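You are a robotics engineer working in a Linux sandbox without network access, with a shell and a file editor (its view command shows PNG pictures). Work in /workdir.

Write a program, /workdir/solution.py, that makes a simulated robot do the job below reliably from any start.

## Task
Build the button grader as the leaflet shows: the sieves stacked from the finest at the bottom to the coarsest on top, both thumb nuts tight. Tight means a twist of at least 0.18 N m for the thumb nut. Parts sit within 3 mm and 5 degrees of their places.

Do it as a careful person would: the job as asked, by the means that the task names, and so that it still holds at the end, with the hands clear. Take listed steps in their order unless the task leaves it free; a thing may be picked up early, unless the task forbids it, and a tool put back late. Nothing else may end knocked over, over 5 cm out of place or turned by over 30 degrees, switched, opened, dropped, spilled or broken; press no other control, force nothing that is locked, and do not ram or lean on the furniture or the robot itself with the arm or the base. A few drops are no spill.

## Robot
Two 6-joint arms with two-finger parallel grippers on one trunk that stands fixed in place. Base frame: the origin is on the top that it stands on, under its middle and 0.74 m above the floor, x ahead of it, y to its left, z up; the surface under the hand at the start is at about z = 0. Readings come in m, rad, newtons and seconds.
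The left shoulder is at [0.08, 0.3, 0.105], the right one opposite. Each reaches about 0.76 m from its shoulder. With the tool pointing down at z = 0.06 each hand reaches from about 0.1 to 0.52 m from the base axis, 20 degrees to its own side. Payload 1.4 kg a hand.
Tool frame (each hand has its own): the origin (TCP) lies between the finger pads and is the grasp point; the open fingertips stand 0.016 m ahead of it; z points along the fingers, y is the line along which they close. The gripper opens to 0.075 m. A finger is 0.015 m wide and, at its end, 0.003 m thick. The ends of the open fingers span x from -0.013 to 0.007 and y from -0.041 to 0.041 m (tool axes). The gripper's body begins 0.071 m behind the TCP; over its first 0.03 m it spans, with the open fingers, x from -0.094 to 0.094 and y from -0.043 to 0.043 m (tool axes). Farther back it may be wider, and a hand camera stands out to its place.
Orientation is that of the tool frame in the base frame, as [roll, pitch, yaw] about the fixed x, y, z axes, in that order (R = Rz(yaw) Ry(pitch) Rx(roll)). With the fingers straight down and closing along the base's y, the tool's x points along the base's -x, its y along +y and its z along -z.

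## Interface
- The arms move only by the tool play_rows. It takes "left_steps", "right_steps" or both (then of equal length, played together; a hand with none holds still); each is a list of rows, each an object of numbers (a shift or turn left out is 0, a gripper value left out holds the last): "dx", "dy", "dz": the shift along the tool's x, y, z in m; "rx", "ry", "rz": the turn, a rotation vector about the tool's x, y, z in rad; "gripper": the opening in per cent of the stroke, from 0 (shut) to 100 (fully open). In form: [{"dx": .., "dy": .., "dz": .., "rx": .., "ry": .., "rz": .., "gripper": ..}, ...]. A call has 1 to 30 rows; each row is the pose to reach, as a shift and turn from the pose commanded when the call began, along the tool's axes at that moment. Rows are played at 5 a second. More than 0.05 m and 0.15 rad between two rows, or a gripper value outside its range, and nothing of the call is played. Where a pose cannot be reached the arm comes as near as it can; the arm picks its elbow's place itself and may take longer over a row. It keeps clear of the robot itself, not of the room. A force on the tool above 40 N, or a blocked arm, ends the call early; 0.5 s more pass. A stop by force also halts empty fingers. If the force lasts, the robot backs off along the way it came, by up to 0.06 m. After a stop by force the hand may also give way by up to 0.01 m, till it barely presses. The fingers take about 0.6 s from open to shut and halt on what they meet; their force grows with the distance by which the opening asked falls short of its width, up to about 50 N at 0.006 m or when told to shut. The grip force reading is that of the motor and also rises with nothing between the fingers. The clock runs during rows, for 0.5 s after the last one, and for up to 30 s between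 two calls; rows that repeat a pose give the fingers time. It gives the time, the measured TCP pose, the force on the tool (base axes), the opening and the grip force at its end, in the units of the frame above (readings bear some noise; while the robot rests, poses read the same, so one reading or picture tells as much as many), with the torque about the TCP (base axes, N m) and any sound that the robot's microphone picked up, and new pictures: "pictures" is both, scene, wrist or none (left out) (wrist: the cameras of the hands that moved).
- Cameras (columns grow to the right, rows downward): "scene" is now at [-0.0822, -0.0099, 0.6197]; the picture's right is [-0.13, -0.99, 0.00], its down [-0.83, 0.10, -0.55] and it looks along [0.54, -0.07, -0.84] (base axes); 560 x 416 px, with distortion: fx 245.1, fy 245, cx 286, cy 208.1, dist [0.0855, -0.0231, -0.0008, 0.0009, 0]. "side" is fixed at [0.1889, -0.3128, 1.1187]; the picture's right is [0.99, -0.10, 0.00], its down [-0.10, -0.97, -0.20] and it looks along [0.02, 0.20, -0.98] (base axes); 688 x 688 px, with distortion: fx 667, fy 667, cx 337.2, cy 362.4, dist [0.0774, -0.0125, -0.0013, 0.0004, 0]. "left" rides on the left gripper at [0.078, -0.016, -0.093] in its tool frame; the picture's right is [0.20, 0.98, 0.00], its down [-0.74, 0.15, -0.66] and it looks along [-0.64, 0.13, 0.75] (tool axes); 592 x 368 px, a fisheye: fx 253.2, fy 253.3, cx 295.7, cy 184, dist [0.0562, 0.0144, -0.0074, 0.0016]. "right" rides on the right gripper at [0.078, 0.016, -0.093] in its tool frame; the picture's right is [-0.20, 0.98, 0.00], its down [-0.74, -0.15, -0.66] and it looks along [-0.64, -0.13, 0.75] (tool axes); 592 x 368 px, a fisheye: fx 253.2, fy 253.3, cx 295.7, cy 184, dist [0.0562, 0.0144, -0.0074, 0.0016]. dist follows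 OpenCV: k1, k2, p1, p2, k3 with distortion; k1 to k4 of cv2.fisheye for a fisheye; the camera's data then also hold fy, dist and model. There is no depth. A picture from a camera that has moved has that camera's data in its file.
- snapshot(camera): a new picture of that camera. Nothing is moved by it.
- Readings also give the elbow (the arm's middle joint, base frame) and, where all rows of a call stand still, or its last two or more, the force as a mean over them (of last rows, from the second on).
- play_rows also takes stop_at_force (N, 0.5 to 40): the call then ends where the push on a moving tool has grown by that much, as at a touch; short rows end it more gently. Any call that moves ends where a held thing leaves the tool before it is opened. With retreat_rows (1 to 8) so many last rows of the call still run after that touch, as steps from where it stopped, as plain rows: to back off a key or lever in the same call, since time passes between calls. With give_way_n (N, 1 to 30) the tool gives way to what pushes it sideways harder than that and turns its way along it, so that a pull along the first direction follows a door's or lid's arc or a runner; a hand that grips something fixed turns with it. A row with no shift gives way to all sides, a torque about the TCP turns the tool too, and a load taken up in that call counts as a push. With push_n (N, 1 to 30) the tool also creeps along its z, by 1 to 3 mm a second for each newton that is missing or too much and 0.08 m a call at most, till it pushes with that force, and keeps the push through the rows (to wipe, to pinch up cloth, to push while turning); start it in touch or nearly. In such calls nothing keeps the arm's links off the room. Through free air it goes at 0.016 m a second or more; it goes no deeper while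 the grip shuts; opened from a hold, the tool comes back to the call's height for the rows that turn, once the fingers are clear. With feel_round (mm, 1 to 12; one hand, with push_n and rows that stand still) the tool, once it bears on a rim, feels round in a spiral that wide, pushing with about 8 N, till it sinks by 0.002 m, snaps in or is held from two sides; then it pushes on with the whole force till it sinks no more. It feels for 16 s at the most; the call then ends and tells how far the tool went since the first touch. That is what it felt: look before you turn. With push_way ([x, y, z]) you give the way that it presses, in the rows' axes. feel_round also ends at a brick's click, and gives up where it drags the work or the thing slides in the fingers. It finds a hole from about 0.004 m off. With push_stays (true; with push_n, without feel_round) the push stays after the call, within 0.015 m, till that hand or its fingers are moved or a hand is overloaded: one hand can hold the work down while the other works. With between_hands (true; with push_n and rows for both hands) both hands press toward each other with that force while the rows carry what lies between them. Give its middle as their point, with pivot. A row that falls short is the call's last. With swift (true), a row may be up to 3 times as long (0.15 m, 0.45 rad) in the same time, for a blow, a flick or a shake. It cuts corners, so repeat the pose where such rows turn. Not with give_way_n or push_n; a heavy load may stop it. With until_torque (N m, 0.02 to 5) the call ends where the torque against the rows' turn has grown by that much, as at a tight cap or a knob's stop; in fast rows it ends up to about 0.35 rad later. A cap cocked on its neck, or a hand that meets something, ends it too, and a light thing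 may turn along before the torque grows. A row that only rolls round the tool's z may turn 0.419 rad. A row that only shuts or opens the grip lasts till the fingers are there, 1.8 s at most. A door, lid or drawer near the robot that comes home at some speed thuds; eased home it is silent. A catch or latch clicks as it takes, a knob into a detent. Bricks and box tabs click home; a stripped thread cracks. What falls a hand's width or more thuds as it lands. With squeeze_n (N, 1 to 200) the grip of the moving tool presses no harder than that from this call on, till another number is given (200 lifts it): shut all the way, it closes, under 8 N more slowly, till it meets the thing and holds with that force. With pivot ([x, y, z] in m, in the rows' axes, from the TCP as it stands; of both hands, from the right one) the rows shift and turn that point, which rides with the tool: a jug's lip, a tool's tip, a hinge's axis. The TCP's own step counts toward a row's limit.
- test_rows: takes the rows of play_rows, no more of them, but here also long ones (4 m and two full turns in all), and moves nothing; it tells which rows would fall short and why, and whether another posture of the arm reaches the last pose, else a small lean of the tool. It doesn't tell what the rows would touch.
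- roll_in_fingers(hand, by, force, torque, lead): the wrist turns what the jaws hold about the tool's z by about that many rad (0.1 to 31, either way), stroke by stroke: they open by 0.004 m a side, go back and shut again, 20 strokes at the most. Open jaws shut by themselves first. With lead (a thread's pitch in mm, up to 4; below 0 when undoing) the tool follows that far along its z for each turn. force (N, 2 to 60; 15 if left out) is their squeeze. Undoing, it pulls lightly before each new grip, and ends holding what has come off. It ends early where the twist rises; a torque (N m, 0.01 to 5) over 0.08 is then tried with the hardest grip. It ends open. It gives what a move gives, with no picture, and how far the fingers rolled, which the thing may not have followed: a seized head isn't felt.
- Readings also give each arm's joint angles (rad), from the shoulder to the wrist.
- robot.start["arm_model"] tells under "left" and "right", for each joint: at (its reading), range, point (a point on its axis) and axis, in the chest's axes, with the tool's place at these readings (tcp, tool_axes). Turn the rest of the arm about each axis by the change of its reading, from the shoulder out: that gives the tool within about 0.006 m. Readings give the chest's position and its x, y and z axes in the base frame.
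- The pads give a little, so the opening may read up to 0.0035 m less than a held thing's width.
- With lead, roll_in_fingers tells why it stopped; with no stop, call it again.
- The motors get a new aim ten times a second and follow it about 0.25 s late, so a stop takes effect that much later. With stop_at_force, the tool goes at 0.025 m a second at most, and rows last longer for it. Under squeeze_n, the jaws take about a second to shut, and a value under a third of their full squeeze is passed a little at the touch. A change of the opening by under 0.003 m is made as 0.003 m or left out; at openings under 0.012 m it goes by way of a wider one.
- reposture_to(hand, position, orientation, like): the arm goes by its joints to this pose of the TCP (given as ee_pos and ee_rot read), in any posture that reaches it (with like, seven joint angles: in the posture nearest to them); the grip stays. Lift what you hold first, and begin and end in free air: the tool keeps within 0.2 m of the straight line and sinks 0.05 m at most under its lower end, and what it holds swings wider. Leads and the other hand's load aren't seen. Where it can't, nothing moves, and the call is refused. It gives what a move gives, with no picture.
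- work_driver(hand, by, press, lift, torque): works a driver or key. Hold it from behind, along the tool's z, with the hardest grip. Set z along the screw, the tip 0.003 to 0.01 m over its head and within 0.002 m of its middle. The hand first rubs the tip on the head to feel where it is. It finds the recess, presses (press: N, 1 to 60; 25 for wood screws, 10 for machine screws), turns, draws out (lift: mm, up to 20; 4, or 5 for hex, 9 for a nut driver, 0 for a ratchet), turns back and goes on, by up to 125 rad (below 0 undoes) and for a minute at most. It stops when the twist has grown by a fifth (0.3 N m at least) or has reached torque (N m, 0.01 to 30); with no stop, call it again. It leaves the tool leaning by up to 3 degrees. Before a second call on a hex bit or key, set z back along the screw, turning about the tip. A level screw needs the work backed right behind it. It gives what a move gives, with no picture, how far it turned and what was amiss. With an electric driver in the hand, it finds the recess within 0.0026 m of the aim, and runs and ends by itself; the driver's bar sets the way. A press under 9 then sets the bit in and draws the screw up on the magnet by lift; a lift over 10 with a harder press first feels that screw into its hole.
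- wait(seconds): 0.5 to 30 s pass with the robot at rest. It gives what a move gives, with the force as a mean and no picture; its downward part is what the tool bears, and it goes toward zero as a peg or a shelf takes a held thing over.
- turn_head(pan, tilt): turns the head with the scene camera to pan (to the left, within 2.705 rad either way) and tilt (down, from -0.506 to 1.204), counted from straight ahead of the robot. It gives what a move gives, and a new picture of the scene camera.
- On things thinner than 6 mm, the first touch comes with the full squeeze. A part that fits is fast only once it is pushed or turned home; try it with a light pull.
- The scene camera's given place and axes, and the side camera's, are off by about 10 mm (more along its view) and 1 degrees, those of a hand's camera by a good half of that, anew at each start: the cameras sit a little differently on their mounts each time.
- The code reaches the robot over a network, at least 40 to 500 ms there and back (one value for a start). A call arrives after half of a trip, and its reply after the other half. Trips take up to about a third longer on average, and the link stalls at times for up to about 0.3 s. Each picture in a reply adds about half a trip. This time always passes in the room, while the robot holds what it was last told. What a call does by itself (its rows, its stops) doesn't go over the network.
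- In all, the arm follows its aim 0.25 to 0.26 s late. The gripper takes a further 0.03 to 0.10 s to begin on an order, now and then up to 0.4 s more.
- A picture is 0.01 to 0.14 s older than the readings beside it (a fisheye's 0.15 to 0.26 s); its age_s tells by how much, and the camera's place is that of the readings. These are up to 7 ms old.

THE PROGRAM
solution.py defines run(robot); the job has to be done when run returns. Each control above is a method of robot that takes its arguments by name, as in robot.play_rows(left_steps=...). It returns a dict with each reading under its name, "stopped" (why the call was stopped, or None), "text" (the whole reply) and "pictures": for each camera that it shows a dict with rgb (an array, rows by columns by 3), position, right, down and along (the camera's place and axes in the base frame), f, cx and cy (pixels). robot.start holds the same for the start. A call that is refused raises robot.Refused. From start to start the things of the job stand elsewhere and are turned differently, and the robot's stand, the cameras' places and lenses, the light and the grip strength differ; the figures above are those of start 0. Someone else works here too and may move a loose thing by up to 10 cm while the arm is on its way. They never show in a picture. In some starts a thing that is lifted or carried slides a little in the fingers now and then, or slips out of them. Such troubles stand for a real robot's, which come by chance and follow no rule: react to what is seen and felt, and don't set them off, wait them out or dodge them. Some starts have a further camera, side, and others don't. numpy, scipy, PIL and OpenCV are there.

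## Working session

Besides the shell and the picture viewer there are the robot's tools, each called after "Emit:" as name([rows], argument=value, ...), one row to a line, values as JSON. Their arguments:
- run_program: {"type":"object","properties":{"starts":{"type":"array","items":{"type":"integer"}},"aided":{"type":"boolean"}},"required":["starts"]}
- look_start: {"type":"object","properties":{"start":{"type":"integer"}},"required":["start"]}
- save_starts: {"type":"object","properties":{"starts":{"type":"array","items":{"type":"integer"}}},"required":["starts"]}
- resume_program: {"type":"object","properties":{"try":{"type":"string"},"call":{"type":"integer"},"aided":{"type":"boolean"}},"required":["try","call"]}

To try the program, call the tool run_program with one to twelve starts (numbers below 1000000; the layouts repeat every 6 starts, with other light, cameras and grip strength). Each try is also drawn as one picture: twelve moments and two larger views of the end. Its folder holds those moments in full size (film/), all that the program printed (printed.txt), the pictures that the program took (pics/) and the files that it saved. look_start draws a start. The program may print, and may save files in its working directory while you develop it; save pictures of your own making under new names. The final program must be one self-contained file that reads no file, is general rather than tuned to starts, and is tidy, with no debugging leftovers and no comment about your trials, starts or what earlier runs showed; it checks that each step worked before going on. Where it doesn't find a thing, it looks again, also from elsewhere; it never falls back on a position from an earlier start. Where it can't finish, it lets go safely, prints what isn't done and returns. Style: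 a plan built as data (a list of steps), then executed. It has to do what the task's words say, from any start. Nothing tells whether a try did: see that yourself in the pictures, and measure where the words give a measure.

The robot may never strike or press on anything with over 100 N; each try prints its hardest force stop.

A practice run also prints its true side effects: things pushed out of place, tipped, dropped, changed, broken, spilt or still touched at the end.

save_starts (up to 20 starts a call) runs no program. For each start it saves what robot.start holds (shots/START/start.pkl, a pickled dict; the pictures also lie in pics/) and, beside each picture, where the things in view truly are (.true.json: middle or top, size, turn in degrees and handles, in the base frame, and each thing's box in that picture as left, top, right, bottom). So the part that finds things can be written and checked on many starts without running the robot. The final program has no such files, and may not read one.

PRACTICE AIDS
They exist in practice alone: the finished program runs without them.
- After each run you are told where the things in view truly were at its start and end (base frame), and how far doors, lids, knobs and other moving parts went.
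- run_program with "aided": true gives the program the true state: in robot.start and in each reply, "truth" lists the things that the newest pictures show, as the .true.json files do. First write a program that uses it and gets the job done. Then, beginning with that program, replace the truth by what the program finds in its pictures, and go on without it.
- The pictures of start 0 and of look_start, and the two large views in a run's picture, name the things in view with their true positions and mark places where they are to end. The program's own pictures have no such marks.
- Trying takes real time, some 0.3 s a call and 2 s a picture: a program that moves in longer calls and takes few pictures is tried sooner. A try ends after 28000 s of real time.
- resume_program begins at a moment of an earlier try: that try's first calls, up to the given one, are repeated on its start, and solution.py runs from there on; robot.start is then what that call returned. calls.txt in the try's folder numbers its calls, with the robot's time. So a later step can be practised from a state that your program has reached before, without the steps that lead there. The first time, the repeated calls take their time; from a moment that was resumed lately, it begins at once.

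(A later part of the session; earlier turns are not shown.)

```bash
cd /workdir; cat src/e_scene.py
```

```text
# ---------------------------------------------------------------- where everything is

STATES = 6 * 21
FOUND = 0.45
OFFSET_SPREAD = np.array([1.0, 2.0, 3.0, 3.0, 2.5, 2.5]) * DEG
PLAY_SPREAD = np.array([0.22, 0.25, 0.35, 0.4, 0.35, 0.4]) * DEG
TABLE_FROM, TABLE_TO, CELL = np.array([0.0, -0.72]), np.array([0.7, 0.72]), 2 * MM


class Filter:
    """A Kalman filter whose state is handed out in blocks of six."""

    def __init__(self):
        self.x, self.P, self.used = np.zeros(STATES), np.zeros((STATES, STATES)), 0

    def allot(self, deviations):
        at = slice(self.used, self.used + 6)
        self.used += 6
        self.loosen(at, deviations)
        return at

    def loosen(self, at, deviations):
        self.P[at, at] += np.diag(np.square(deviations))

    def fade(self, at, kept, deviations):
        self.x[at] *= kept
        self.P[at] *= np.reshape(kept, (-1, 1))
        self.P[:, at] *= kept
        self.loosen(at, deviations * np.sqrt(1 - np.square(kept)))

    def correct(self, prior, slopes, weight, pull):
        """Set the state from a prior and evidence on slopes @ state; gives the change of the covariance."""
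        gain = self.P @ slopes.T @ np.linalg.inv(np.eye(6) + weight @ slopes @ self.P @ slopes.T)
        self.x[:] = prior + gain @ (pull + weight @ slopes @ (self.x - prior))
        change = gain @ weight @ slopes @ self.P
        return (change + change.T) / 2


class Ground:
    pose = np.eye(4)
    slopes = np.zeros((6, STATES))


class Hand:
    """The true place of an arm's tool: its readings, a constant offset of each joint, and a play that comes and goes."""

    def __init__(self, estimate, arm):
        self.arm = arm
        self.offset, self.play = estimate.allot(OFFSET_SPREAD), estimate.allot(PLAY_SPREAD)
        arm.offset, arm.play = estimate.x[self.offset], estimate.x[self.play]

    @property
    def pose(self):
        return self.arm.tool

    @property
    def slopes(self):
        T, J = (a[0] for a in self.arm.chain.jacobian(self.arm.joints))
        slopes = np.zeros((6, STATES))
        slopes[:, self.offset] = slopes[:, self.play] = adjoint(pose(T[:3, 3])) @ J
        return slopes


class Frame:
    """A pose that is estimated relative to a parent."""

    def __init__(self, estimate):
        self.estimate, self.at = estimate, estimate.allot(np.zeros(6))
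        self.parent, self.nominal = None, np.eye(4)

    @property
    def local(self):
        return self.nominal @ twist(self.estimate.x[self.at])

    @property
    def pose(self):
        return self.parent.pose @ self.local

    @property
    def slopes(self):
        slopes = self.parent.slopes.copy()
        slopes[:, self.at] += adjoint(self.pose)
        return slopes

    def put(self, parent, local, deviations):
        self.parent, self.nominal = parent, local
        self.estimate.fade(self.at, np.zeros(6), deviations)

    def loosen(self, deviations):
        self.estimate.loosen(self.at, deviations)

    def hang_on(self, parent, yaw=0.0):
        """Stay in place, with axes turned by yaw, but ride with another parent from now on."""
        T, change = self.pose @ flat(0, 0, 0, yaw), np.eye(STATES)
        change[self.at] = adjoint(inverse(T)) @ (self.slopes - parent.slopes)
        self.estimate.P = change @ self.estimate.P @ change.T
        self.estimate.x[self.at] = 0
        self.parent, self.nominal = parent, inverse(parent.pose) @ T

    def expect(self, local, deviations):
        """Take it as known that the pose is near this one."""
        weight = np.diag(1 / np.square(deviations))
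        pull = weight @ twist_of(inverse(self.local) @ local)
        self.estimate.P -= self.estimate.correct(self.estimate.x.copy(), np.eye(STATES)[self.at], weight, pull)


class Camera(Frame):
    def __init__(self, estimate):
        super().__init__(estimate)
        self.cast = np.zeros(2, np.float32)


class Thing(Frame):
    def __init__(self, estimate, name, shape):
        super().__init__(estimate)
        self.name, self.shape, self.known = name, shape, False


class Fingers:
    """The edges of a hand's own fingers, by which its camera is calibrated."""

    EDGES = np.array([[[[6.6, -2.8, 15.3], [7.0, -7.5, -11.6]], [[7.0, -7.5, -11.6], [7.1, -25.5, -54.0]],
                       [[7.1, -25.5, -54.0], [6.1, -25.8, -61.1]], [[-4.2, 0.7, 16.1], [-52.8, -2.5, -38.4]]],
                      [[[7.0, 3.5, 12.3], [7.4, 7.4, -11.9]], [[7.4, 7.4, -11.9], [7.0, 23.3, -49.1]],
                       [[7.0, 23.3, -49.1], [5.8, 24.2, -68.5]], [[-4.1, -0.5, 15.2], [-52.5, 2.4, -38.6]]]]) * MM
    HULLS = [np.array([[7, 0, 16], [7, 3, 16], [-4, 0, 16], [-4, 3, 16], [7, 7.5, -12], [7, 0, -12], [-30, 0, -12], [-30, 7.5, -12]]) * MM,
             np.array([[7, 7.5, -12], [7, 0, -12], [-30, 0, -12], [7, 26, -54], [7, 26, -71], [7, 0, -71], [-53, 0, -38],
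                       [-95, 0, -56], [-60, 0, -71], [-50, 26, -60]]) * MM]
    PLATE = np.array([[7, -62, -65], [7, 62, -65], [7, -62, -95], [7, 62, -95], [-60, -62, -65], [-60, 62, -65]]) * MM
    ORIGIN = np.array([-1.4, 0, 0]) * MM

    def __init__(self, hand):
        self.hand, self.shape = hand, self

    @property
    def pose(self):
        return self.hand.pose

    @property
    def slopes(self):
        return self.hand.slopes

    def outline(self, eye):
        arm, rows = self.hand.arm, []
        for way, edges in zip((-1, 1), self.EDGES):
            for (a, b), count, out in zip(edges, (8, 14, 4, 14), (way, way, way, -way)):
                rows += [[p + (0, way * arm.opening / 2, 0), (b - a) / count, (0, out, 0)] for p in between(0.85 * a + 0.15 * b, 0.15 * a + 0.85 * b, count)]
        rows = np.array(rows) * (1, arm.side, 1)
        return rows[:, 0] + self.ORIGIN, rows[:, 1], rows[:, 2], np.tile(COLOURS["finger"], (len(rows), 1))

    def hulls(self):
        return [self.PLATE] + [(hull + self.ORIGIN + (0, self.hand.arm.opening / 2, 0)) * (1, way, 1) for hull in self.HULLS for way in (-1, 1)]


class Trace:
    """The part of a thing's outline that a view should show."""

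    def __init__(self, view, thing, others):
        T, C = thing.pose, view.camera.pose
        points, steps, outs, tints = thing.shape.outline(apply(inverse(T), C[:3, 3]))
        points = apply(T, points)
        pixels, slopes = view.lens.slopes(apply(inverse(C), points))
        slopes = slopes @ C[:3, :3].T
        along, out = (np.einsum("nkj,nj->nk", slopes, v @ T[:3, :3].T) for v in (steps, outs))
        normals = unit(along[:, ::-1] * (1, -1))
        normals *= np.sign((normals * out).sum(1, keepdims=True))
        keep = view.shows(pixels) & ~hidden(C[:3, 3], points, others)
        push = np.einsum("nk,nkj->nj", normals, slopes)
        self.pixels, self.normals, self.tints = pixels[keep], normals[keep], tints[keep]
        self.rows = np.hstack([push, np.cross(points, push)])[keep]
        self.weights = np.minimum(1.0, norm(along) / 4)[keep]
        self.share = keep.mean()
        self.slopes = thing.slopes - view.camera.slopes


def hidden(eye, points, things):
    blocked = np.zeros(len(points), bool)
    for thing in things:
        T = inverse(thing.pose)
        blocked |= thing.shape.blocks(apply(T, eye), apply(T, points))
    return blocked


class Scene:
    """Keeps the cameras' calibration and the parts' poses, and fits them to the outlines in pictures."""

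    def __init__(self, arms):
        self.estimate = Filter()
        self.hands = {name: Hand(self.estimate, arm) for name, arm in arms.items()}
        self.cameras = {name: Camera(self.estimate) for name in HANDS + ("scene",)}
        for name, hand in self.hands.items():
            self.cameras[name].put(hand, hand.arm.mount, spread(6, 10, 0.7, 0.7))
        shapes = {"base": BASE, **SIEVES, "bar": BAR, "lid": LID, "pan": PAN,
                  "nut 1": NUT, "nut 2": NUT, "washer 1": WASHER, "washer 2": WASHER}
        self.things = {name: Thing(self.estimate, name, shape) for name, shape in shapes.items()}
        self.base = self.things["base"]

    def moved(self, arm, travel):
        play = self.hands[arm.name].play
        self.estimate.fade(play, np.exp(-travel / (20 * DEG)), PLAY_SPREAD)
        self.estimate.loosen(play, 0.5 * np.minimum(travel, BACKLASH + 0.05 * DEG))

    def known(self):
        return [thing for thing in self.things.values() if thing.known]

    def placed(self):
        return [thing for thing in self.things.values() if thing.parent is not None]

    def view(self, name, picture):
        camera = self.cameras[name]
        if name == "scene":
            given = pose(picture["position"], nearest_rotation(np.column_stack([picture[k] for k in ("right", "down", "along")])))
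            if camera.parent is None or not np.allclose(given, camera.nominal, atol=MM):
                camera.put(Ground, given, spread(8, 14, 0.9, 0.9))
        view = View(picture, camera)
        for other, hand in self.hands.items():
            centres, radii = balls(hand.arm, hand.arm.joints, hand.arm.opening)
            if other == name:
                for hull in Fingers(hand).hulls():
                    view.cover_hull(apply(inverse(camera.local), hull), 3)
            own = ARM_BALLS if other == name else slice(None)
            view.cover_balls(centres[0, own], radii[own] + 4 * MM)
        view.expose()
        return view

    def in_front(self, view, thing):
        """The other things that may hide some of this one."""
        eye = view.camera.pose[:3, 3]

        def cone(t):
            middle = apply(t.pose, UP * t.shape.height / 2) - eye
            size = np.hypot(t.shape.radius, t.shape.height / 2)
            return unit(middle), np.arcsin(size / norm(middle)) if size < norm(middle) else np.pi

        way, width = cone(thing)
        return [t for t in self.known() if t is not thing and np.arccos(np.clip(cone(t)[0] @ way, -1, 1)) < width + cone(t)[1]]

    def best_shift(self, view, trace, radius):
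        step = max(1.5, radius / 9)
        shifts = step * np.mgrid[-9:10, -9:10].reshape(2, -1).T
        shifts = shifts[norm(shifts) <= radius]
        some = slice(None, None, 1 + len(trace.pixels) // 70)
        pixels = trace.pixels[some] + shifts[:, None]
        score = (view.contrast(pixels, trace.normals[some], trace.tints[some], max(1.5, 0.7 * step)) * view.shows(pixels)) @ trace.weights[some]
        return shifts[np.argmax(score * (1 - 0.2 * (norm(shifts) / radius) ** 2))], step

    def align(self, view, thing, others, reaches, shift=np.zeros(2)):
        """Fit the state to a thing's outline; gives the share of it that is there, and the change of the covariance."""
        prior = self.estimate.x.copy()
        for reach in reaches:
            trace = Trace(view, thing, others)
            if len(trace.pixels) < 8:
                return 0.0, 0.0
            offsets, found = view.borders(trace.pixels + shift, trace.normals, trace.tints, reach)
            rows, start = np.c_[trace.rows, np.ones(len(offsets))], self.estimate.x.copy()
            misses, offsets, shift = offsets, offsets + trace.normals @ shift, np.zeros(2)
            for _ in range(3):
                weights = found * trace.weights / (1 + (misses / max(0.5, reach / 3)) ** 2)
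                weights *= min(1.0, 16 / trace.weights.sum()) / 0.35 ** 2
                weight, pull = rows.T @ (weights[:, None] * rows), rows.T @ (weights * offsets)
                blur = weight[6] / (weight[6, 6] + 1 / 0.3 ** 2)
                self.estimate.x[:] = start
                change = self.estimate.correct(prior, trace.slopes, (weight - np.outer(blur, weight[6]))[:6, :6], (pull - blur * pull[6])[:6])
                misses = offsets - trace.rows @ trace.slopes @ (self.estimate.x - start)
        return (found & (np.abs(misses) < 1.2)) @ trace.weights / trace.weights.sum(), change

    def resemblance(self, view, thing, others):
        """How well the faces of a thing have their colours, at the worst."""
        T, eye, worst = thing.pose, view.camera.pose[:3, 3], 1.0
        for solid in thing.shape.solids:
            points = apply(T, solid.face)
            pixels = view.pixels(points)
            seen = view.shows(pixels) & ~hidden(eye, points, others + [thing])
            if seen.mean() > 0.4 and solid.top < 0.1:
                worst = min(worst, view.likeness(sample(view.rgb, pixels[seen]), solid.tint).mean())
        return worst

    def match(self, view, thing, widest=60.0, keep=True):
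        """Look for a thing where it should be; gives a score from 0 to 1, or None if the view cannot show it."""
        others = self.in_front(view, thing)
        trace = Trace(view, thing, others)
        if trace.weights.sum() < 5 or len(trace.pixels) < 10:
            return None
        scatter = trace.rows @ trace.slopes
        radius = min(widest, 2 + 3.5 * np.sqrt(((scatter @ self.estimate.P) * scatter).sum(1).mean()))
        shift, step = self.best_shift(view, trace, radius)
        prior = self.estimate.x.copy()
        support, change = self.align(view, thing, others, [min(8.0, 2 + radius / 4), 3.0, 2.0], shift)
        score = support * min(1.0, 2.5 * self.resemblance(view, thing, others))
        if keep and score > FOUND:
            self.estimate.P -= change
        else:
            self.estimate.x[:] = prior
        return score if score > FOUND or trace.share > 0.5 else None

    def observe(self, view, search=False):
        """Fit all that a view shows; gives the scores. Loose things that are gone from their places are sought again."""
        scores = {thing: self.match(view, thing) for thing in self.known()}
        scores = {thing: score for thing, score in scores.items() if score is not None}
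        gone = [thing for thing, score in scores.items() if score < 0.25 and thing.parent is Ground and thing is not self.base]
        for thing in gone:
            self.lose(thing)
        for thing in self.things.values():
            if not thing.known and (search or thing in gone):
                scores[thing] = self.search(view, thing)
        return scores

    def lose(self, thing):
        """Mark a thing as to be sought; till it is found, its last place counts as taken."""
        thing.put(Ground, flat(*thing.pose[:2, 3], 0.0, yaw_of(thing.pose)), np.zeros(6))
        thing.known = False

    def calibrate(self, name, picture):
        """Fit a hand camera's mount to the fingers, seen against a plain background."""
        view, prior = View(picture, self.cameras[name]), self.estimate.x.copy()
        view.expose()
        support, change = self.align(view, Fingers(self.hands[name]), [], [36.0, 28.0, 20.0, 12.0, 8.0, 5.0, 3.0, 2.0])
        if support > 0.7:
            self.estimate.P -= change
        else:
            self.estimate.x[:] = prior
        return support

    def plan_view(self, view, height):
        """The picture as seen from above at a height, and the cells of it that nothing known takes up."""
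        grid = np.stack(np.meshgrid(*(np.arange(a, b, CELL) for a, b in zip(TABLE_FROM, TABLE_TO)), [height], indexing="ij"), -1)[:, :, 0]
        pixels, eye = view.pixels(grid), view.camera.pose[:3, 3]
        free = view.clear.copy()
        for thing in self.known():
            for solid in thing.shape.solids:
                hull = np.clip(view.pixels(apply(thing.pose, solid.creases[::3, 0])), -4000, 4000)
                cv2.fillConvexPoly(free, cv2.convexHull(np.round(hull).astype(np.int32)), 0)
        usable = (norm(grid[..., :2] - eye[:2]) < 2.5 * (eye[2] - height)) & (norm(grid[..., :2]) > 0.08)
        for hand in self.hands.values():
            usable &= (np.abs(grid[..., :2] - hand.arm.chain.foot) > (0.05, 0.115)).any(-1)
        return grid, sample(view.rgb, pixels), (sample(free, np.round(pixels)) > 0) & usable

    def balance(self, view):
        """Take a camera's colour cast from the table top."""
        _, rgb, free = self.plan_view(view, 0.0)
        off = hue_of(rgb[free]) - TABLE_HUE
        off = off[norm(off) < 0.045]
        if len(off) > 2000:
            view.camera.cast = np.median(off, axis=0).astype(np.float32)

    def candidates(self, view, shape, count=3):
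        solid = shape.solids[0]
        grid, rgb, free = self.plan_view(view, solid.top)
        likeness = (view.likeness(rgb, solid.tint) * free).astype(np.float32)
        reach = int(shape.radius / CELL) + 10
        around = np.stack(np.meshgrid(*[np.arange(-reach, reach + 1) * CELL] * 2, [solid.top - HAIR], indexing="ij"), -1)[:, :, 0]
        yaws, scores = np.arange(0, shape.period + 1e-3, 7.5 * DEG), []
        for yaw in yaws:
            distance = solid.distance(apply(flat(0, 0, 0, -yaw), around))
            face, halo = distance < 0.5 * MM, (distance > 6 * MM) & (distance < 16 * MM)
            scores.append(cv2.filter2D(likeness, -1, face / face.sum() - 0.8 * halo / halo.sum(), borderType=cv2.BORDER_CONSTANT))
        border = (distance > 4 * MM) & (norm(around[..., :2]) > shape.solids[0].face[:, 0].max() * (not shape.period))
        table, seen = (cv2.filter2D(layer.astype(np.float32), -1, border / border.sum(), borderType=cv2.BORDER_CONSTANT)
                       for layer in (view.likeness(rgb, COLOURS["table"]) * free, free))
        score, found = np.max(scores, axis=0) * (table > 0.35 * seen + 0.08), []
        while len(found) < count and score.max() > 0.12:
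            at = np.unravel_index(score.argmax(), score.shape)
            found.append(flat(*grid[at][:2], 0.0, yaws[np.argmax([s[at] for s in scores])]))
            score[norm(grid - grid[at]) < 0.02] = 0
        return found

    def search(self, view, thing):
        """Look for a lost thing all over the table; gives the score with which it was found, or 0."""
        best, vague = (0.62, None), spread(25, 0.1, 0.1, 6 if thing.shape.period else 0)
        parent, local = thing.parent, thing.local
        for guess in self.candidates(view, thing.shape):
            thing.put(Ground, guess, vague)
            best = max(best, (self.match(view, thing, 8.0, keep=False) or 0.0, guess), key=lambda b: b[0])
        if best[1] is None:
            thing.put(parent, local, np.zeros(6))
            return 0.0
        thing.put(Ground, best[1], vague)
        thing.known = True
        return self.match(view, thing, 8.0) or 0.0
```

```bash
cd /workdir; cat src/f_space.py src/g_work.py
```

```text
# ---------------------------------------------------------------- keeping clear

FINGER_BALLS = np.array([(x, thick / 2, z, r) for z, thick, r, xs in (
    (13, 3, 3, (-1.5, 4)), (7, 4, 3.5, (-8, -2, 4)), (-2, 6, 4.5, (-16, -7, 3)), (-13, 8, 5.5, (-26, -17, -8, 2)),
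    (-27, 13, 8, (-36, -25, -13, -1)), (-43, 20, 11, (-55, -38, -21, -4)), (-61, 25, 13, (-84, -65, -46, -26, -6)))
    for x in xs]) * MM
GRIPPER_BALLS = np.array([(x, y, -82, 14) for x in (-83, -58, -31, -5) for y in (-30, 0, 30)]
                         + [(-44, 0, z, 31) for z in (-112, -137, -162, -187)] + [(-82, 0, -102, 16)]
                         + [(x, -x / 6, -124, 9) for x in (-5, 13, 31, 49, 67)] + [(92, -16, -117, 21)]) * MM
ARM_BALLS = slice(0, 21)


def arm_balls(chain):
    """Balls round an arm's links at its reference posture: the link of each, its centre and its radius."""
    foot, shoulder, elbow, wrist, swivel, _ = chain.points
    forearm, pitch, ahead = unit(wrist - elbow), chain.axes[2], chain.axes[4]
    crook = elbow + 0.06 * (0.24 * forearm + 0.97 * np.cross(forearm, pitch))
    return ([(0, foot * (1, 1, 0) + 0.03 * UP, 0.05), (0, shoulder, 0.055)]
            + [(1, p, 0.037) for p in between(shoulder, elbow, 7)[1:-1]] + [(1, elbow, 0.055)]
            + [(2, p, 0.036) for p in between(crook, wrist, 9)[:-1]] + [(2, wrist, 0.042)]
            + [(3, (wrist + swivel) / 2, 0.036), (3, swivel + 0.01 * ahead, 0.036), (3, swivel + 0.036 * ahead, 0.038),
               (4, swivel - 0.04 * ahead, 0.036)])


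def balls(arm, q, opening):
    """Centres of the balls round an arm and its hand, for each posture, and their radii."""
    links, centres, radii = map(np.array, zip(*arm_balls(arm.chain)))
    finger = FINGER_BALLS + (0, opening / 2, 0, 0)
    hand = np.vstack([finger, finger * (1, -1, 1, 1), GRIPPER_BALLS * (1, arm.side, 1, 1)])
    links = np.r_[links, np.full(len(hand), 5)]
    centres = np.vstack([centres, apply(arm.chain.tool, hand[:, :3])])
    frames = arm.chain.links(q)[:, links]
    return np.einsum("nkab,kb->nka", frames[..., :3, :3], centres) + frames[..., :3, 3], np.r_[radii, hand[:, 3]]


class Space:
    """Tells how near an arm comes to anything, and finds ways round."""

    MARGIN = 20 * MM
    WALL_X = 0.7
    POLE = [((0.0, 0.0, 0.0), 0.055)] + [(p, 0.04) for p in between((0, 0, 0.05), (-0.07, 0, 0.65), 14)]

    def __init__(self, scene):
        self.scene = scene
        self.random = np.random.default_rng(0)

    def body(self, arm, q, opening):
        """The balls round an arm and round what it holds."""
        centres, radii = balls(arm, q, opening)
        if arm.held:
            points = apply(arm.held.local, arm.held.shape.corners[::1 + len(arm.held.shape.corners) // 90])
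            T = arm.chain.forward(np.atleast_2d(q))
            centres = np.hstack([centres, np.einsum("nab,kb->nka", T[:, :3, :3], points) + T[:, None, :3, 3]])
            radii = np.r_[radii, np.full(len(points), 3 * MM)]
        return centres, radii

    def gauge(self, arm, q, opening, ignore=None, alone=False):
        """For each posture: the least gap to anything, and how far out the arm leans toward the leaflet's side."""
        centres, radii = balls(arm, q, opening) if ignore else self.body(arm, q, opening)
        centres, radii = centres[:, 2:], radii[2:]
        x, z = centres[..., 0], centres[..., 2]
        gaps = np.minimum(z + (self.MARGIN * (radii < 6 * MM) if ignore else 0), self.WALL_X - x)
        for thing in self.scene.placed():
            if thing is not ignore and not isinstance(thing.parent, Hand):
                local = apply(inverse(thing.pose), centres)
                near = (norm(local[..., :2]) < thing.shape.radius + 0.09) & (local[..., 2] < thing.shape.height + 0.09)
                gaps[near] = np.minimum(gaps[near], thing.shape.distance(local[near]))
        fixed = [np.r_[centre, radius] for centre, radius in self.POLE]
        for hand in self.scene.hands.values():
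            if hand.arm is not arm and not alone:
                others, sizes = self.body(hand.arm, hand.arm.joints, hand.arm.opening)
                fixed += list(np.c_[others[0], np.maximum(sizes, 12 * MM)][(sizes > 8 * MM) | (np.arange(len(sizes)) % 4 == 0)])
        fixed = np.array(fixed)
        gaps = np.minimum(gaps, (cdist(centres.reshape(-1, 3), fixed[:, :3]) - fixed[:, 3]).min(1).reshape(gaps.shape))
        outer = centres[:, ARM_BALLS.stop - 2:]
        gaps[:, ARM_BALLS.stop - 2:] = np.minimum(gaps[:, ARM_BALLS.stop - 2:], np.hypot(
            norm(outer[..., :2] - arm.chain.foot), np.maximum(outer[..., 2] - 0.11, 0)) - 0.055)
        gaps[:, ARM_BALLS.stop - 2:] = np.minimum(gaps[:, ARM_BALLS.stop - 2:], norm(outer[:, :, None] - centres[:, None, :4]).min(2) - 0.04)
        return (gaps - radii).min(1), np.where(z - radii < 0.29, x + radii - 0.6 * z, 0).max(1)

    def waypoints(self, arm, ends, count):
        """Postures near and above the way between two others."""
        T, poses = arm.chain.forward(ends), []
        headings = np.arctan2(-T[:, 0, 1], T[:, 1, 1])
        tilts = np.arctan2(T[:, 0, 2] * np.cos(headings) + T[:, 1, 2] * np.sin(headings), -T[:, 2, 2])
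        for _ in range(count):
            t, wide = np.clip(self.random.uniform(-0.5, 1.5), 0, 1), self.random.uniform(0.2, 1.0)
            position = T[0, :3, 3] * (1 - t) + T[1, :3, 3] * t + wide * self.random.normal(0, (0.08, 0.08, 0))
            position[2] = min(0.4, position[2] + wide * self.random.uniform(-0.02, 0.25))
            heading = headings[0] + t * wrap(headings[1] - headings[0]) + wide * self.random.normal(0, 0.3)
            poses.append(tool_pose(position, heading, max(tilts[0] + t * (tilts[1] - tilts[0]), 3.0 * (position[2] - 0.13))))
        q, room = arm.reach(np.array(poses))
        return q[room > 3 * DEG]

    def route(self, arm, goal, opening):
        """A joint path from where the arm is to a posture."""
        ends, lever = np.array([arm.joints, goal]), np.array([0.35, 0.35, 0.3, 0.2, 0.2, 0.1])
        gaps, leans = self.gauge(arm, ends, opening)

        def free(q):
            gap, lean = self.gauge(arm, q, opening)
            needed = np.minimum(self.MARGIN, (gaps - 2 * MM + 0.1 * cdist(q * lever, ends * lever)).min(1))
            return (gap > needed) & (lean < max(0.42, leans.max() + 0.01))

        def passable(a, b):
            return free(between(a, b, int(3 + norm((a - b) * lever) / 0.012))).all()

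        if passable(*ends):
            return [goal]
        for count in (120, 300, 600):
            nodes = self.waypoints(arm, ends, count)
            nodes = np.vstack([ends, nodes[free(nodes)]])
            costs, sound = cdist(nodes * lever, nodes * lever) + 0.03, set()
            for _ in range(count):
                way, previous = [1], dijkstra(costs, indices=0, return_predecessors=True)[1]
                while way[0] > 0:
                    way.insert(0, previous[way[0]])
                if way[0] < 0:
                    break
                for leg in zip(way, way[1:]):
                    if leg not in sound and not passable(*nodes[list(leg)]):
                        costs[leg] = costs[leg[::-1]] = np.inf
                        break
                    sound.add(leg)
                else:
                    return list(nodes[way[1:]])
        raise Trouble(f"there is no clear way for the {arm.name} hand")

    def merit(self, arm, poses, opening, ignore=None, alone=False, outmost=0.42):
        """How good tool poses are for working: at most 2, and below 0 where the arm cannot be."""
        q, room = arm.reach(np.array(poses))
        merit, able = np.full(len(q), -1.0), room > 2.5 * DEG
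        if able.any():
            gap, lean = self.gauge(arm, q[able], opening, ignore, alone)
            worth = np.sqrt(np.clip(gap / self.MARGIN, 0, 1)) + np.sqrt(np.minimum(room[able] / (15 * DEG), 1))
            merit[able] = np.where(gap > 3 * MM, worth / (1 + np.maximum(lean - outmost, 0) / 0.03), -1.0)
        return merit


# ---------------------------------------------------------------- the work

PAD = np.array([-0.5, 0.0, 12.0]) * MM
HOVER = 60 * MM


class Hold:
    """How a kind of part is gripped: where, how wide open, how hard, and what the opening then reads; in mm and N."""

    def __init__(self, height, opening, width, squeeze=200, rim=0.0, along=(0,)):
        self.opening, self.width, self.squeeze = opening * MM, np.array(width) * MM, squeeze
        self.spots = [np.array([x, y, height]) * MM for x in along for y in {rim, -rim}]
        self.centred = not rim

    def grips(self):
        return [(tilt, tool_pose(spot, 0.0, tilt) @ pose(-PAD)) for spot in self.spots for tilt in np.arange(15, 46, 5) * DEG]


HOLDS = {PAN: Hold(15, 24, (1.5, 9), rim=48.5), LID: Hold(18, 46, (19, 28)), BAR: Hold(8.5, 50, (23, 31), along=(0, -20, -40)),
         WASHER: Hold(7.5, 44, (17, 26), squeeze=12), NUT: Hold(9.5, 54, (27, 35)),
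         **{shape: Hold(19, 24, (1.5, 9), rim=48.5) for shape in SIEVES.values()}}


class Seat:
    """Where a part belongs on the base, how far it slides in, and how well it must be aimed; in mm and degrees."""

    def __init__(self, height, depth, x=0.0, aim=0.7, yaw=3.0):
        self.local = flat(x * MM, 0.0, height * MM)
        self.depth, self.within = depth * MM, spread(aim, 1.5, 1.0, yaw)


class Worker:
    def __init__(self, robot):
        self.robot, self.body = robot, Body(robot)
        self.arms = self.body.arms
        self.scene = Scene(self.arms)
        self.space = Space(self.scene)
        self.things, self.base = self.scene.things, self.scene.base
        self.body.on_move = self.scene.moved

    # ---- moving

    def other(self, arm):
        return self.arms[HANDS[1 - HANDS.index(arm.name)]]

    def go(self, arm, target, opening=None):
        goal, room = arm.reach(target)
        if room < -2 * DEG:
            raise Trouble(f"the {arm.name} hand cannot reach that far")
        path = self.space.route(arm, goal, max(arm.opening, opening or 0.0))
        self.body.follow(arm, path, 0.7 if arm.held else 1.0, opening)
        if self.body.stopped:
            raise Trouble(f"the {arm.name} arm was stopped: {self.body.stopped}")

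    def park(self, arm):
        resting = tool_pose(np.r_[arm.chain.foot + (0.2, 0.15 * arm.side), 0.24], 0.6 * arm.side, 30 * DEG)
        if norm(arm.tool[:3, 3] - resting[:3, 3]) > 0.03:
            self.go(arm, resting)

    def vantage(self, arm, point, distance, heading=None, tilts=(-10, 0, 10, 20, 30, 40)):
        """A tool pose from which the hand's camera has a point in the open part of its picture, or None."""
        natural = np.arctan2(*(point[:2] - arm.chain.foot)[::-1])
        sight = arm.mount[:3, 3] + distance * np.array([-np.sin(24 * DEG), 0, np.cos(24 * DEG)])
        ways = [(tilt, turned) for tilt in np.array(tilts) * DEG for turned in np.arange(-60, 61, 15) * DEG]
        poses = [tool_pose(point, natural + turned, tilt) @ pose(-sight) for tilt, turned in ways]
        merit = self.space.merit(arm, poses, FULL_OPENING)
        wished = 0.0 if heading is None else wrap(heading - natural)
        liking = [m - 0.6 * abs(turned - wished) - 0.8 * abs(tilt - tilts[0] * DEG) for m, (tilt, turned) in zip(merit, ways)]
        best = np.argmax(np.where(merit > 1.4, liking, -np.inf))
        return poses[best] if merit[best] > 1.4 else None

    # ---- looking

    def snap(self, name):
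        return self.body.take(self.robot.snapshot(camera=name))["pictures"][name]

    def look(self, *names, search=False):
        """Update everything from new pictures; gives each thing's best score."""
        self.body.take(self.robot.wait(seconds=0.5))
        scores = {}
        for name in names:
            view = self.scene.view(name, self.snap(name))
            if search:
                self.scene.balance(view)
            for thing, score in self.scene.observe(view, search).items():
                scores[thing] = max(score, scores.get(thing, 0.0))
        return scores

    def calibrate(self):
        for arm in self.arms.values():
            lifted = tool_pose(np.r_[arm.chain.foot + (0.3, 0), 0.3], 0.0, 45 * DEG)
            self.body.line(arm, lifted, 1.0)
            for heading in (0.0, -0.3, 0.3, 0.6):
                self.go(arm, tool_pose(np.r_[arm.chain.foot + (0.34, 0), 0.36], heading * arm.side, 85 * DEG))
                supports = []
                for opening in (FULL_OPENING, 0.04):
                    self.body.grip(arm, opening)
                    self.body.take(self.robot.wait(seconds=0.5))
                    supports.append(self.scene.calibrate(arm.name, self.snap(arm.name)))
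                if min(supports) > 0.8:
                    break
            else:
                raise Trouble(f"the {arm.name} camera does not show its fingers clearly")

    def tour(self):
        """Visit places all over the table with the hand cameras, and yield after each look."""
        for reach, bearings, distance in ((0.3, (-50, 0, 45), 0.26), (0.17, (-60, 30), 0.22), (0.42, (-35, 0, 30), 0.22),
                                          (0.28, (-80, -25, 20, 75), 0.2)):
            for bearing in bearings:
                for arm in self.arms.values():
                    a = bearing * arm.side * DEG
                    self.park(self.other(arm)) if bearing < -30 and self.other(arm).tool[1, 3] * arm.side > -0.25 else None
                    target = self.vantage(arm, np.r_[arm.chain.foot + reach * np.array([np.cos(a), np.sin(a)]), 0.0], distance)
                    if target is not None and not arm.held:
                        self.go(arm, target, FULL_OPENING)
                        self.look(arm.name, search=True)
                        yield

    def survey(self):
        self.body.take(self.robot.turn_head(pan=0.0, tilt=1.0))
        self.look("scene", search=True)
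        if not self.base.known:
            raise Trouble("the base is not in view")
        for count, _ in enumerate(self.tour()):
            if count >= 5 and all(thing.known for thing in self.things.values()):
                return

    def find(self, thing):
        if not thing.known:
            self.look("scene", search=True)
        if not thing.known and not any(thing.known for _ in self.tour()):
            raise Trouble(f"the {thing.name} is nowhere to be seen")

    # ---- taking and placing

    def choose(self, thing, seat):
        """The best arm and grip, and the turns of the part's axes where it is taken and where it is put."""
        hold, best = HOLDS[thing.shape], (0.0, None)
        yaws = np.arange(0, 2 * np.pi, thing.shape.period or 15 * DEG)
        lying, seated = thing.pose, self.base.pose @ seat.local
        outmost = max(0.42, apply(lying, thing.shape.corners)[:, 0].max() + 0.01)
        for arm in self.arms.values():
            for tilt, grip in hold.grips():
                ends = []
                for at, lifts in ((lying, (0.0, HOVER)), (seated, (12 * MM, seat.depth + 25 * MM))):
                    turned = wrap(yaw_of(at) + yaws - np.arctan2(*(at[:2, 3] - arm.chain.foot)[::-1]))
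                    some = np.flatnonzero(np.abs(turned) < 110 * DEG)
                    poses = [raised(at @ flat(0, 0, 0, yaw) @ grip, lift) for lift in lifts for yaw in yaws[some]]
                    merit = self.space.merit(arm, poses, hold.opening, thing, True, outmost).reshape(2, -1).min(0) if len(some) else [-1.0]
                    merit = np.where(np.array(merit) > 0, merit - 0.15 * np.abs(turned[some]) if len(some) else -1, -9.0)
                    ends.append((merit.max(), yaws[some][merit.argmax()] if len(some) else 0.0))
                worth = ends[0][0] + 1.5 * ends[1][0] - 0.5 * abs(tilt - 27 * DEG) - 4 * abs(grip[0, 3])
                best = max(best, (worth, (arm, grip, ends[0][1], ends[1][1])), key=lambda b: b[0])
        if best[1] is None:
            raise Trouble(f"no hand can bring the {thing.name} to its place")
        return best[1]

    def pick(self, thing, seat):
        """Take a part; gives the arm, and the turn at which the part is to be put."""
        hold = HOLDS[thing.shape]
        self.find(thing)
        arm, grip, yaw, final = self.choose(thing, seat)
        thing.hang_on(thing.parent, yaw)
        self.park(self.other(arm))
        self.go(arm, raised(thing.pose @ grip, HOVER), hold.opening)
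        above = thing.shape.height - apply(grip, PAD)[2] + 14 * MM
        for height in (above, 0.0, 0.0):
            thing.loosen(spread(1.0, 0, 0, 0.5 * bool(thing.shape.period)))
            before = thing.pose
            if self.look(arm.name).get(thing, 0.0) < FOUND or norm(thing.pose[:3, 3] - before[:3, 3]) > 0.02:
                self.scene.lose(thing) if norm(thing.pose[:3, 3] - before[:3, 3]) < 0.02 else None
                raise Trouble(f"the {thing.name} is no longer where it was")
            target = raised(thing.pose @ grip, height)
            if norm(target[:3, 3] - arm.tool[:3, 3]) > 5 * MM:
                self.body.line(arm, target)
            if height == 0.0:
                self.body.settle(arm, target, spread(1.0, 1.0, 1.2, 1.5), point=PAD)
        self.body.grip(arm, 0.0, hold.squeeze)
        if not hold.width[0] < arm.opening < hold.width[1]:
            raise Trouble(f"the fingers missed the {thing.name}")
        arm.held = thing
        thing.hang_on(self.scene.hands[arm.name])
        thing.loosen(spread(2.0, 0.7, 2.0, 1.5) if hold.centred else spread(4.0, 2.0, 2.5, 0.0))
        if hold.centred:
            square = inverse(grip)[:3, :3]
            lean = turn_of(square.T @ thing.local[:3, :3])[1]
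            thing.expect(pose(thing.local[:3, 3] * (1, 0, 1), square @ turn((0, lean, 0))), np.array([1, 0.4 * MM, 1, 0.5 * DEG, 1, 0.3 * DEG]))
        self.body.line(arm, raised(arm.tool, HOVER))
        self.watch(arm)
        return arm, final

    def watch(self, arm, *names):
        """Look at the held part, which may have slid in the fingers."""
        thing, hold = arm.held, HOLDS[arm.held.shape]
        for doubt in (0.1, 3.0, 8.0):
            if not hold.width[0] < arm.opening < hold.width[1]:
                break
            thing.loosen(spread(doubt, doubt, doubt, 0.0))
            if self.look(arm.name, *names).get(thing, 0.0) > FOUND:
                return
        raise Trouble(f"the {thing.name} is no longer seen in the fingers")

    def place(self, arm, seat, yaw):
        """Bring the held part into its seat, still holding it."""
        thing = arm.held

        def aim(height):
            return raised(self.base.pose @ seat.local @ flat(0, 0, 0, yaw), height) @ inverse(thing.local)

        def miss(height):
            return miss_of(arm.tool, aim(height), thing.local[:3, 3])

        def settle(height, share, tries):
            self.body.settle(arm, aim(height), share * seat.within, tries, thing.local[:3, 3])

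        self.go(arm, aim(seat.depth + 25 * MM))
        self.watch(arm, "scene")
        for _ in range(4):
            self.body.line(arm, aim(seat.depth + 4 * MM), 0.3)
            for _ in range(5):
                self.watch(arm)
                if close(miss(seat.depth + 3 * MM), seat.within):
                    break
                settle(seat.depth + 3 * MM, 0.7, 4)
            for height in np.arange(seat.depth, max(seat.depth - 7 * MM, -1 * MM), -3 * MM):
                settle(height, 0.9, 3)
                self.note("step", miss(height))
            self.body.line(arm, aim(-1.5 * MM), 0.25, free=False)
            thing.loosen(spread(0.3, 0.5, 1.0, 0.0))
            self.base.loosen(spread(0.3, 0.0, 0.0, 0.1))
            self.watch(arm)
            self.note("down", miss(0.0))
            if close(miss(0.0), spread(2.5, 1.5, 2.0, 4.0)):
                return
        raise Trouble(f"the {thing.name} does not go into its place")

    def release(self, arm, seat):
        thing, hold = arm.held, HOLDS[arm.held.shape]
        self.body.grip(arm, hold.opening - 6 * MM)
        arm.held = None
        thing.hang_on(self.base)
        thing.loosen(spread(1.0, 1.0, 1.5, 0.5))
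        self.body.line(arm, raised(arm.tool, 30 * MM))
        score = self.look(arm.name).get(thing, 0.0)
        miss = miss_of(thing.local, seat.local)
        self.note("released", miss, score)
        if score < FOUND or not close(np.r_[miss[:5], 0.0], spread(2.5, 1.5, 2.0, 1.0)):
            raise Trouble(f"the {thing.name} does not sit right")
        thing.expect(seat.local @ flat(0, 0, 0, yaw_of(thing.local)), spread(0.8, 0.1, 0.1, 5.0))

    def install(self, name, seat):
        arm, yaw = self.pick(self.things[name], seat)
        self.place(arm, seat, yaw)
        self.release(arm, seat)

    def note(self, *what):
        pass
```

```bash
cd /workdir; ls dev; cat dev/lib.py dev/vis.py; cat xb.sh; cat dev/xlib.py | head -120; cat dev/e3.py; cat mont.py
```

```text
base.py
cam0.py
campose.pkl
campose.py
cams.pkl
col.py
dims.py
e1.py
e2.py
e3.py
errfit.py
finger.pkl
finger_ba.py
fric.py
gauge.py
gauge2.py
kin0.py
lib.py
mv0.py
plot.py
t1.py
t2.py
t3.py
t4.py
t5.py
trk0.py
vis.py
xlib.py
z_exp_old.py
import glob, pickle, json, sys, os
sys.path.insert(0,'/workdir')
for _f in sorted(glob.glob('/workdir/src/*.py')): exec(compile(open(_f).read(),_f,'exec'))
np.set_printoptions(precision=2,suppress=True,linewidth=200)
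def start(s): return pickle.load(open(f'/workdir/shots/{s}/start.pkl','rb'))
from lib import *
from mont import mont
TRUE={'grader base':['base'],'catch pan':['pan'],'sieve':list(SIEVE_COLOURS),'grader lid':['lid'],'clamp bar':['bar'],'rubber washer':['washer 1','washer 2'],'thumb nut':['nut 1','nut 2']}
def truth_of(things):
    out={}; n={}
    for t in things:
        if t['name'] in TRUE:
            k=n.get(t['name'],0); n[t['name']]=k+1; out[TRUE[t['name']][k]]=t
    return out
def true_pose(t): return flat(t['centre'][0],t['centre'][1],t['foot_top_z'][0],t['yaw']*DEG)
def errs(scene,tr):
    o={}
    for t in scene.known():
        c=apply(t.pose,UP*t.shape.height/2)
        o[t.name]=min([(c-v['centre'])*1000 for k,v in tr.items() if k.split()[0]==t.name.split()[0]],key=norm,default=np.zeros(3))
    return o
def overlay(scene,view,rgb,zoom=2,mask=True,things=None,gamma=1.0):
    im=(255*(rgb[...,::-1]/255)**gamma).astype(np.uint8); im=cv2.resize(im,None,fx=zoom,fy=zoom,interpolation=cv2.INTER_CUBIC)
    if mask:
        c,_=cv2.findContours(cv2.resize(view.clear,None,fx=zoom,fy=zoom,interpolation=cv2.INTER_NEAREST),cv2.RETR_LIST,cv2.CHAIN_APPROX_NONE); cv2.drawContours(im,c,-1,(255,0,255),1)
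    for t in things or scene.known():
        tr=Trace(view,t,scene.in_front(view,t) if isinstance(t,Thing) else [])
        if len(tr.pixels)==0: continue
        off,ok=view.borders(tr.pixels,tr.normals,tr.tints,2.0); ok&=np.abs(off)<1.2
        for p,k in zip(tr.pixels,ok): cv2.circle(im,tuple(np.round((p+0.5)*zoom-0.5).astype(int).tolist()),1,(0,255,0) if k else (0,0,255),-1)
    return im
def fresh(st):
    arms={h:Arm(h,st) for h in HANDS}; return arms,Scene(arms)
#!/bin/sh
cat src/a_geom.py src/b_arm.py dev/xlib.py $1 > solution.py

import pickle
np.set_printoptions(precision=1,suppress=True,linewidth=200)
NAMES=['yellow','green','white','blue','orange','red']
class X:
    def __init__(s,robot):
        s.r=robot
        if 'arm_model' not in robot.start:
            st=pickle.load(open('/workdir/shots/0/start.pkl','rb')); robot.start={**{k:v for k,v in st.items() if k!='pictures'},**robot.start}
        s.b=Body(robot); s.L=s.b.arms['left']; s.R=s.b.arms['right']; s.log=[]
        s.L.offset=np.array([-0.356,-0.464,1.025,-0.135,0.34,2.805])*DEG
        s.R.offset=np.array([0.384,-1.179,1.911,-1.391,0.864,2.121])*DEG
    def go(s,arm,T,opening=None,speed=1):
        q,room=arm.reach(T)
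        if room<0: print('unreachable',arm.name,T[:3,3]*1000,room)
        s.b.follow(arm,[q],speed,opening)
        if s.b.stopped: print('stopped',s.b.stopped)
    def snap(s,tag,*cams):
        s.b.take(s.r.wait(seconds=0.5)); out=[]
        for c in cams:
            d=s.r.snapshot(camera=c); out+=d.get('truth',[])
            s.log.append(dict(tag=tag,cam=c,pic=d['pictures'][c],truth=d.get('truth'),tool={h:a.tool for h,a in s.b.arms.items()},motors={h:a.motors for h,a in s.b.arms.items()},opening={h:a.opening for h,a in s.b.arms.items()}))
        return out
    def near(s,truth,name,p):
        c=[t for t in truth if t['name']==name]
        t=min(c,key=lambda t:norm(np.array(t['centre'])-p)); return t
    def save(s): pickle.dump(s.log,open('log.pkl','wb'))
def brief(t): return f"{t['name']} c={t['centre']} size={t['size']} yaw={t['yaw']} tilt={t['tilt']} z={t['foot_top_z']}"
def about(p,a): return pose(p)@twist([0,0,0,0,0,a])@pose(-np.array(p))
def grasp_at(p,yaw,tilt,pad=(0.001,0,0.010)): return tool_pose(p,yaw,tilt)@pose(-np.array(pad))
def run(robot):
    x=X(robot); b,L,R=x.b,x.L,x.R
    try:
        P=np.array([0.268,0.030,0.237]); h=-52*DEG
        def nut(tag,*cams):
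            tr=x.snap(tag,'left',*cams); return x.near(tr,'thumb nut',L.tool[:3,3]),x.near(tr,'grader base',P)
        b.grip(L,0.05); t,g=nut('s')
        for s in range(30):
            G=grasp_at(np.array(t['centre'])+[0,0,0.001],h+42*DEG,35*DEG); P=np.array(t['centre'])
            a0=wrap(yaw_of(G)-yaw_of(L.tool)) if 0 else (42*DEG-wrap(np.arctan2(L.tool[1,2],L.tool[0,2])-h))
            b.follow(L,L.reach(np.array([about(P,-a)@G for a in np.linspace(a0,0,8)]),near=True)[0]); b.settle(L,G,1.5*MM,2*DEG,tries=2)
            b.grip(L,0,5); T=raised(L.tool,-0.001)
            path=L.reach(np.array([about(P,-a*DEG)@T for a in range(6,85,6)]),near=True)[0]
            b.follow(L,path,0.8); tq=L.torque[2]; F=L.force; miss=turn_of(L.tool[:3,:3]@(about(P,-84*DEG)@T)[:3,:3].T)/DEG; st=b.stopped
            b.play({'left':np.array([L.motors]*2)}); b.grip(L,0.05); t,g=nut('opened'); print(s,st,t['centre'],t['yaw'],t['tilt'],'base',g['centre'][:2],g['yaw'],F,round(tq,2),miss)
            if t['centre'][2]<0.2: break
    finally: x.save()
import sys, cv2, numpy as np
def mont(files, cols, scale=1.0, out='view/m.png'):
    ims=[cv2.imread(f) if isinstance(f,str) else f for f in files]
    ims=[cv2.resize(i,None,fx=scale,fy=scale,interpolation=cv2.INTER_CUBIC if scale>1 else cv2.INTER_AREA) for i in ims]
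    h=max(i.shape[0] for i in ims); w=max(i.shape[1] for i in ims)
    rows=(len(ims)+cols-1)//cols
    M=np.zeros((rows*h,cols*w,3),np.uint8)
    for k,i in enumerate(ims):
        M[(k//cols)*h:(k//cols)*h+i.shape[0],(k%cols)*w:(k%cols)*w+i.shape[1]]=i
    cv2.imwrite(out,M)
if __name__=='__main__':
    mont(sys.argv[4:],int(sys.argv[2]),float(sys.argv[3]),sys.argv[1])
```

View /workdir/start0/pics/000_scene.png

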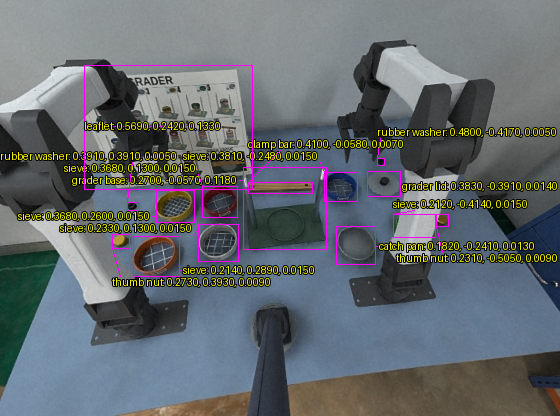

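View /workdir/start0/pics/000_side.png

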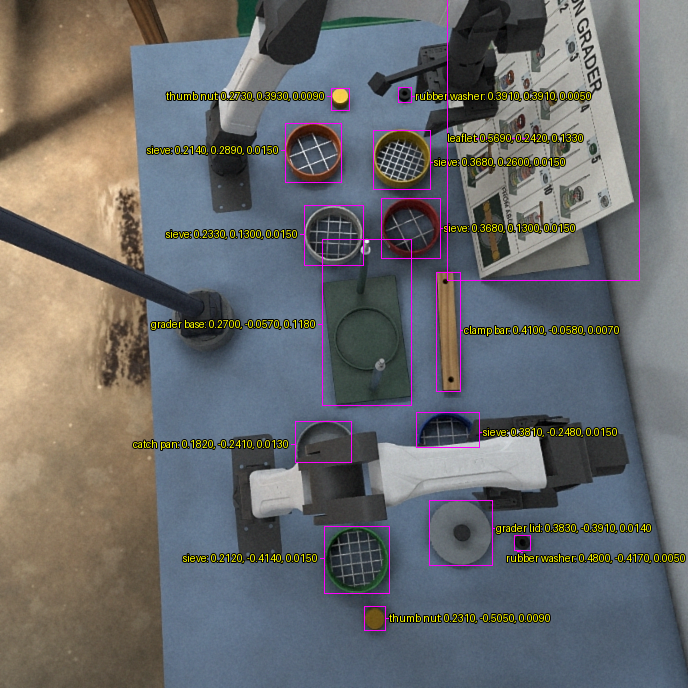

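```bash
cd /workdir; ls runs; ls runs/011_start0 runs/011_start0/pics | head -30; head -12 runs/011_start0/calls.txt; df -h /workdir | tail -1; du -sh runs; python3 -c "
import json;d=json.load(open('shots/0/pics/000_scene.true.json'));print(json.dumps(d)[:900])"; ls shots/0/pics
```

```text
002_start1
003_start0
004_start0
004_start1
004_start2
004_start3
005_start0
005_start3
006_start0
006_start3
007_start0
008_start0
009_start0
010_start0
011_start0
runs/011_start0:
calls.txt
film
film.png
log.pkl
pics
printed.txt
solution.py

runs/011_start0/pics:
137_left.json
137_left.png
148_left.json
148_left.png
159_left.json
159_left.png
169_left.json
169_left.png
180_left.json
180_left.png
190_left.json
190_left.png
200_left.json
200_left.png
210_left.json
210_left.png
220_left.json
220_left.png
230_left.json
230_left.png
1 2.5 s play_rows
2 5.5 s play_rows
3 9.4 s play_rows
4 12.1 s play_rows
5 14.6 s play_rows
6 16.4 s play_rows
7 18.1 s play_rows
8 19.7 s play_rows
9 21.4 s play_rows
10 22.7 s wait
11 23.0 s snapshot
12 25.4 s play_rows
/dev/vda        252G  2.0G   80G   3% /
460M	runs
{"time_s": 0.0, "things": [{"name": "grader base", "centre": [0.27, -0.057, 0.118], "size": [0.216, 0.128, 0.237], "yaw": -90.0, "tilt": 0, "foot_top_z": [0.0, 0.237], "box": [243, 167, 326, 249]}, {"name": "catch pan", "centre": [0.182, -0.241, 0.013], "size": [0.1, 0.1, 0.026], "yaw": -84.0, "tilt": 0, "foot_top_z": [0.0, 0.026], "box": [336, 226, 375, 264]}, {"name": "sieve", "centre": [0.368, 0.26, 0.015], "size": [0.1, 0.1, 0.03], "yaw": -117.0, "tilt": 0, "foot_top_z": [0.0, 0.03], "box": [156, 190, 194, 222]}, {"name": "sieve", "centre": [0.212, -0.414, 0.015], "size": [0.1, 0.1, 0.03], "yaw": -89.0, "tilt": 0, "foot_top_z": [0.0, 0.03], "box": [393, 214, 435, 237]}, {"name": "sieve",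 "centre": [0.233, 0.13, 0.015], "size": [0.1, 0.1, 0.03], "yaw": -99.0, "tilt": 0, "foot_top_z": [0.0, 0.03], "box": [198, 224, 238, 261]}, {"name": "sieve", "centre": [0.381, -0.248, 0.015], "size":
000_left.json
000_left.png
000_left.true.json
000_right.json
000_right.png
000_right.true.json
000_scene.json
000_scene.png
000_scene.true.json
000_side.json
000_side.png
000_side.true.json
```

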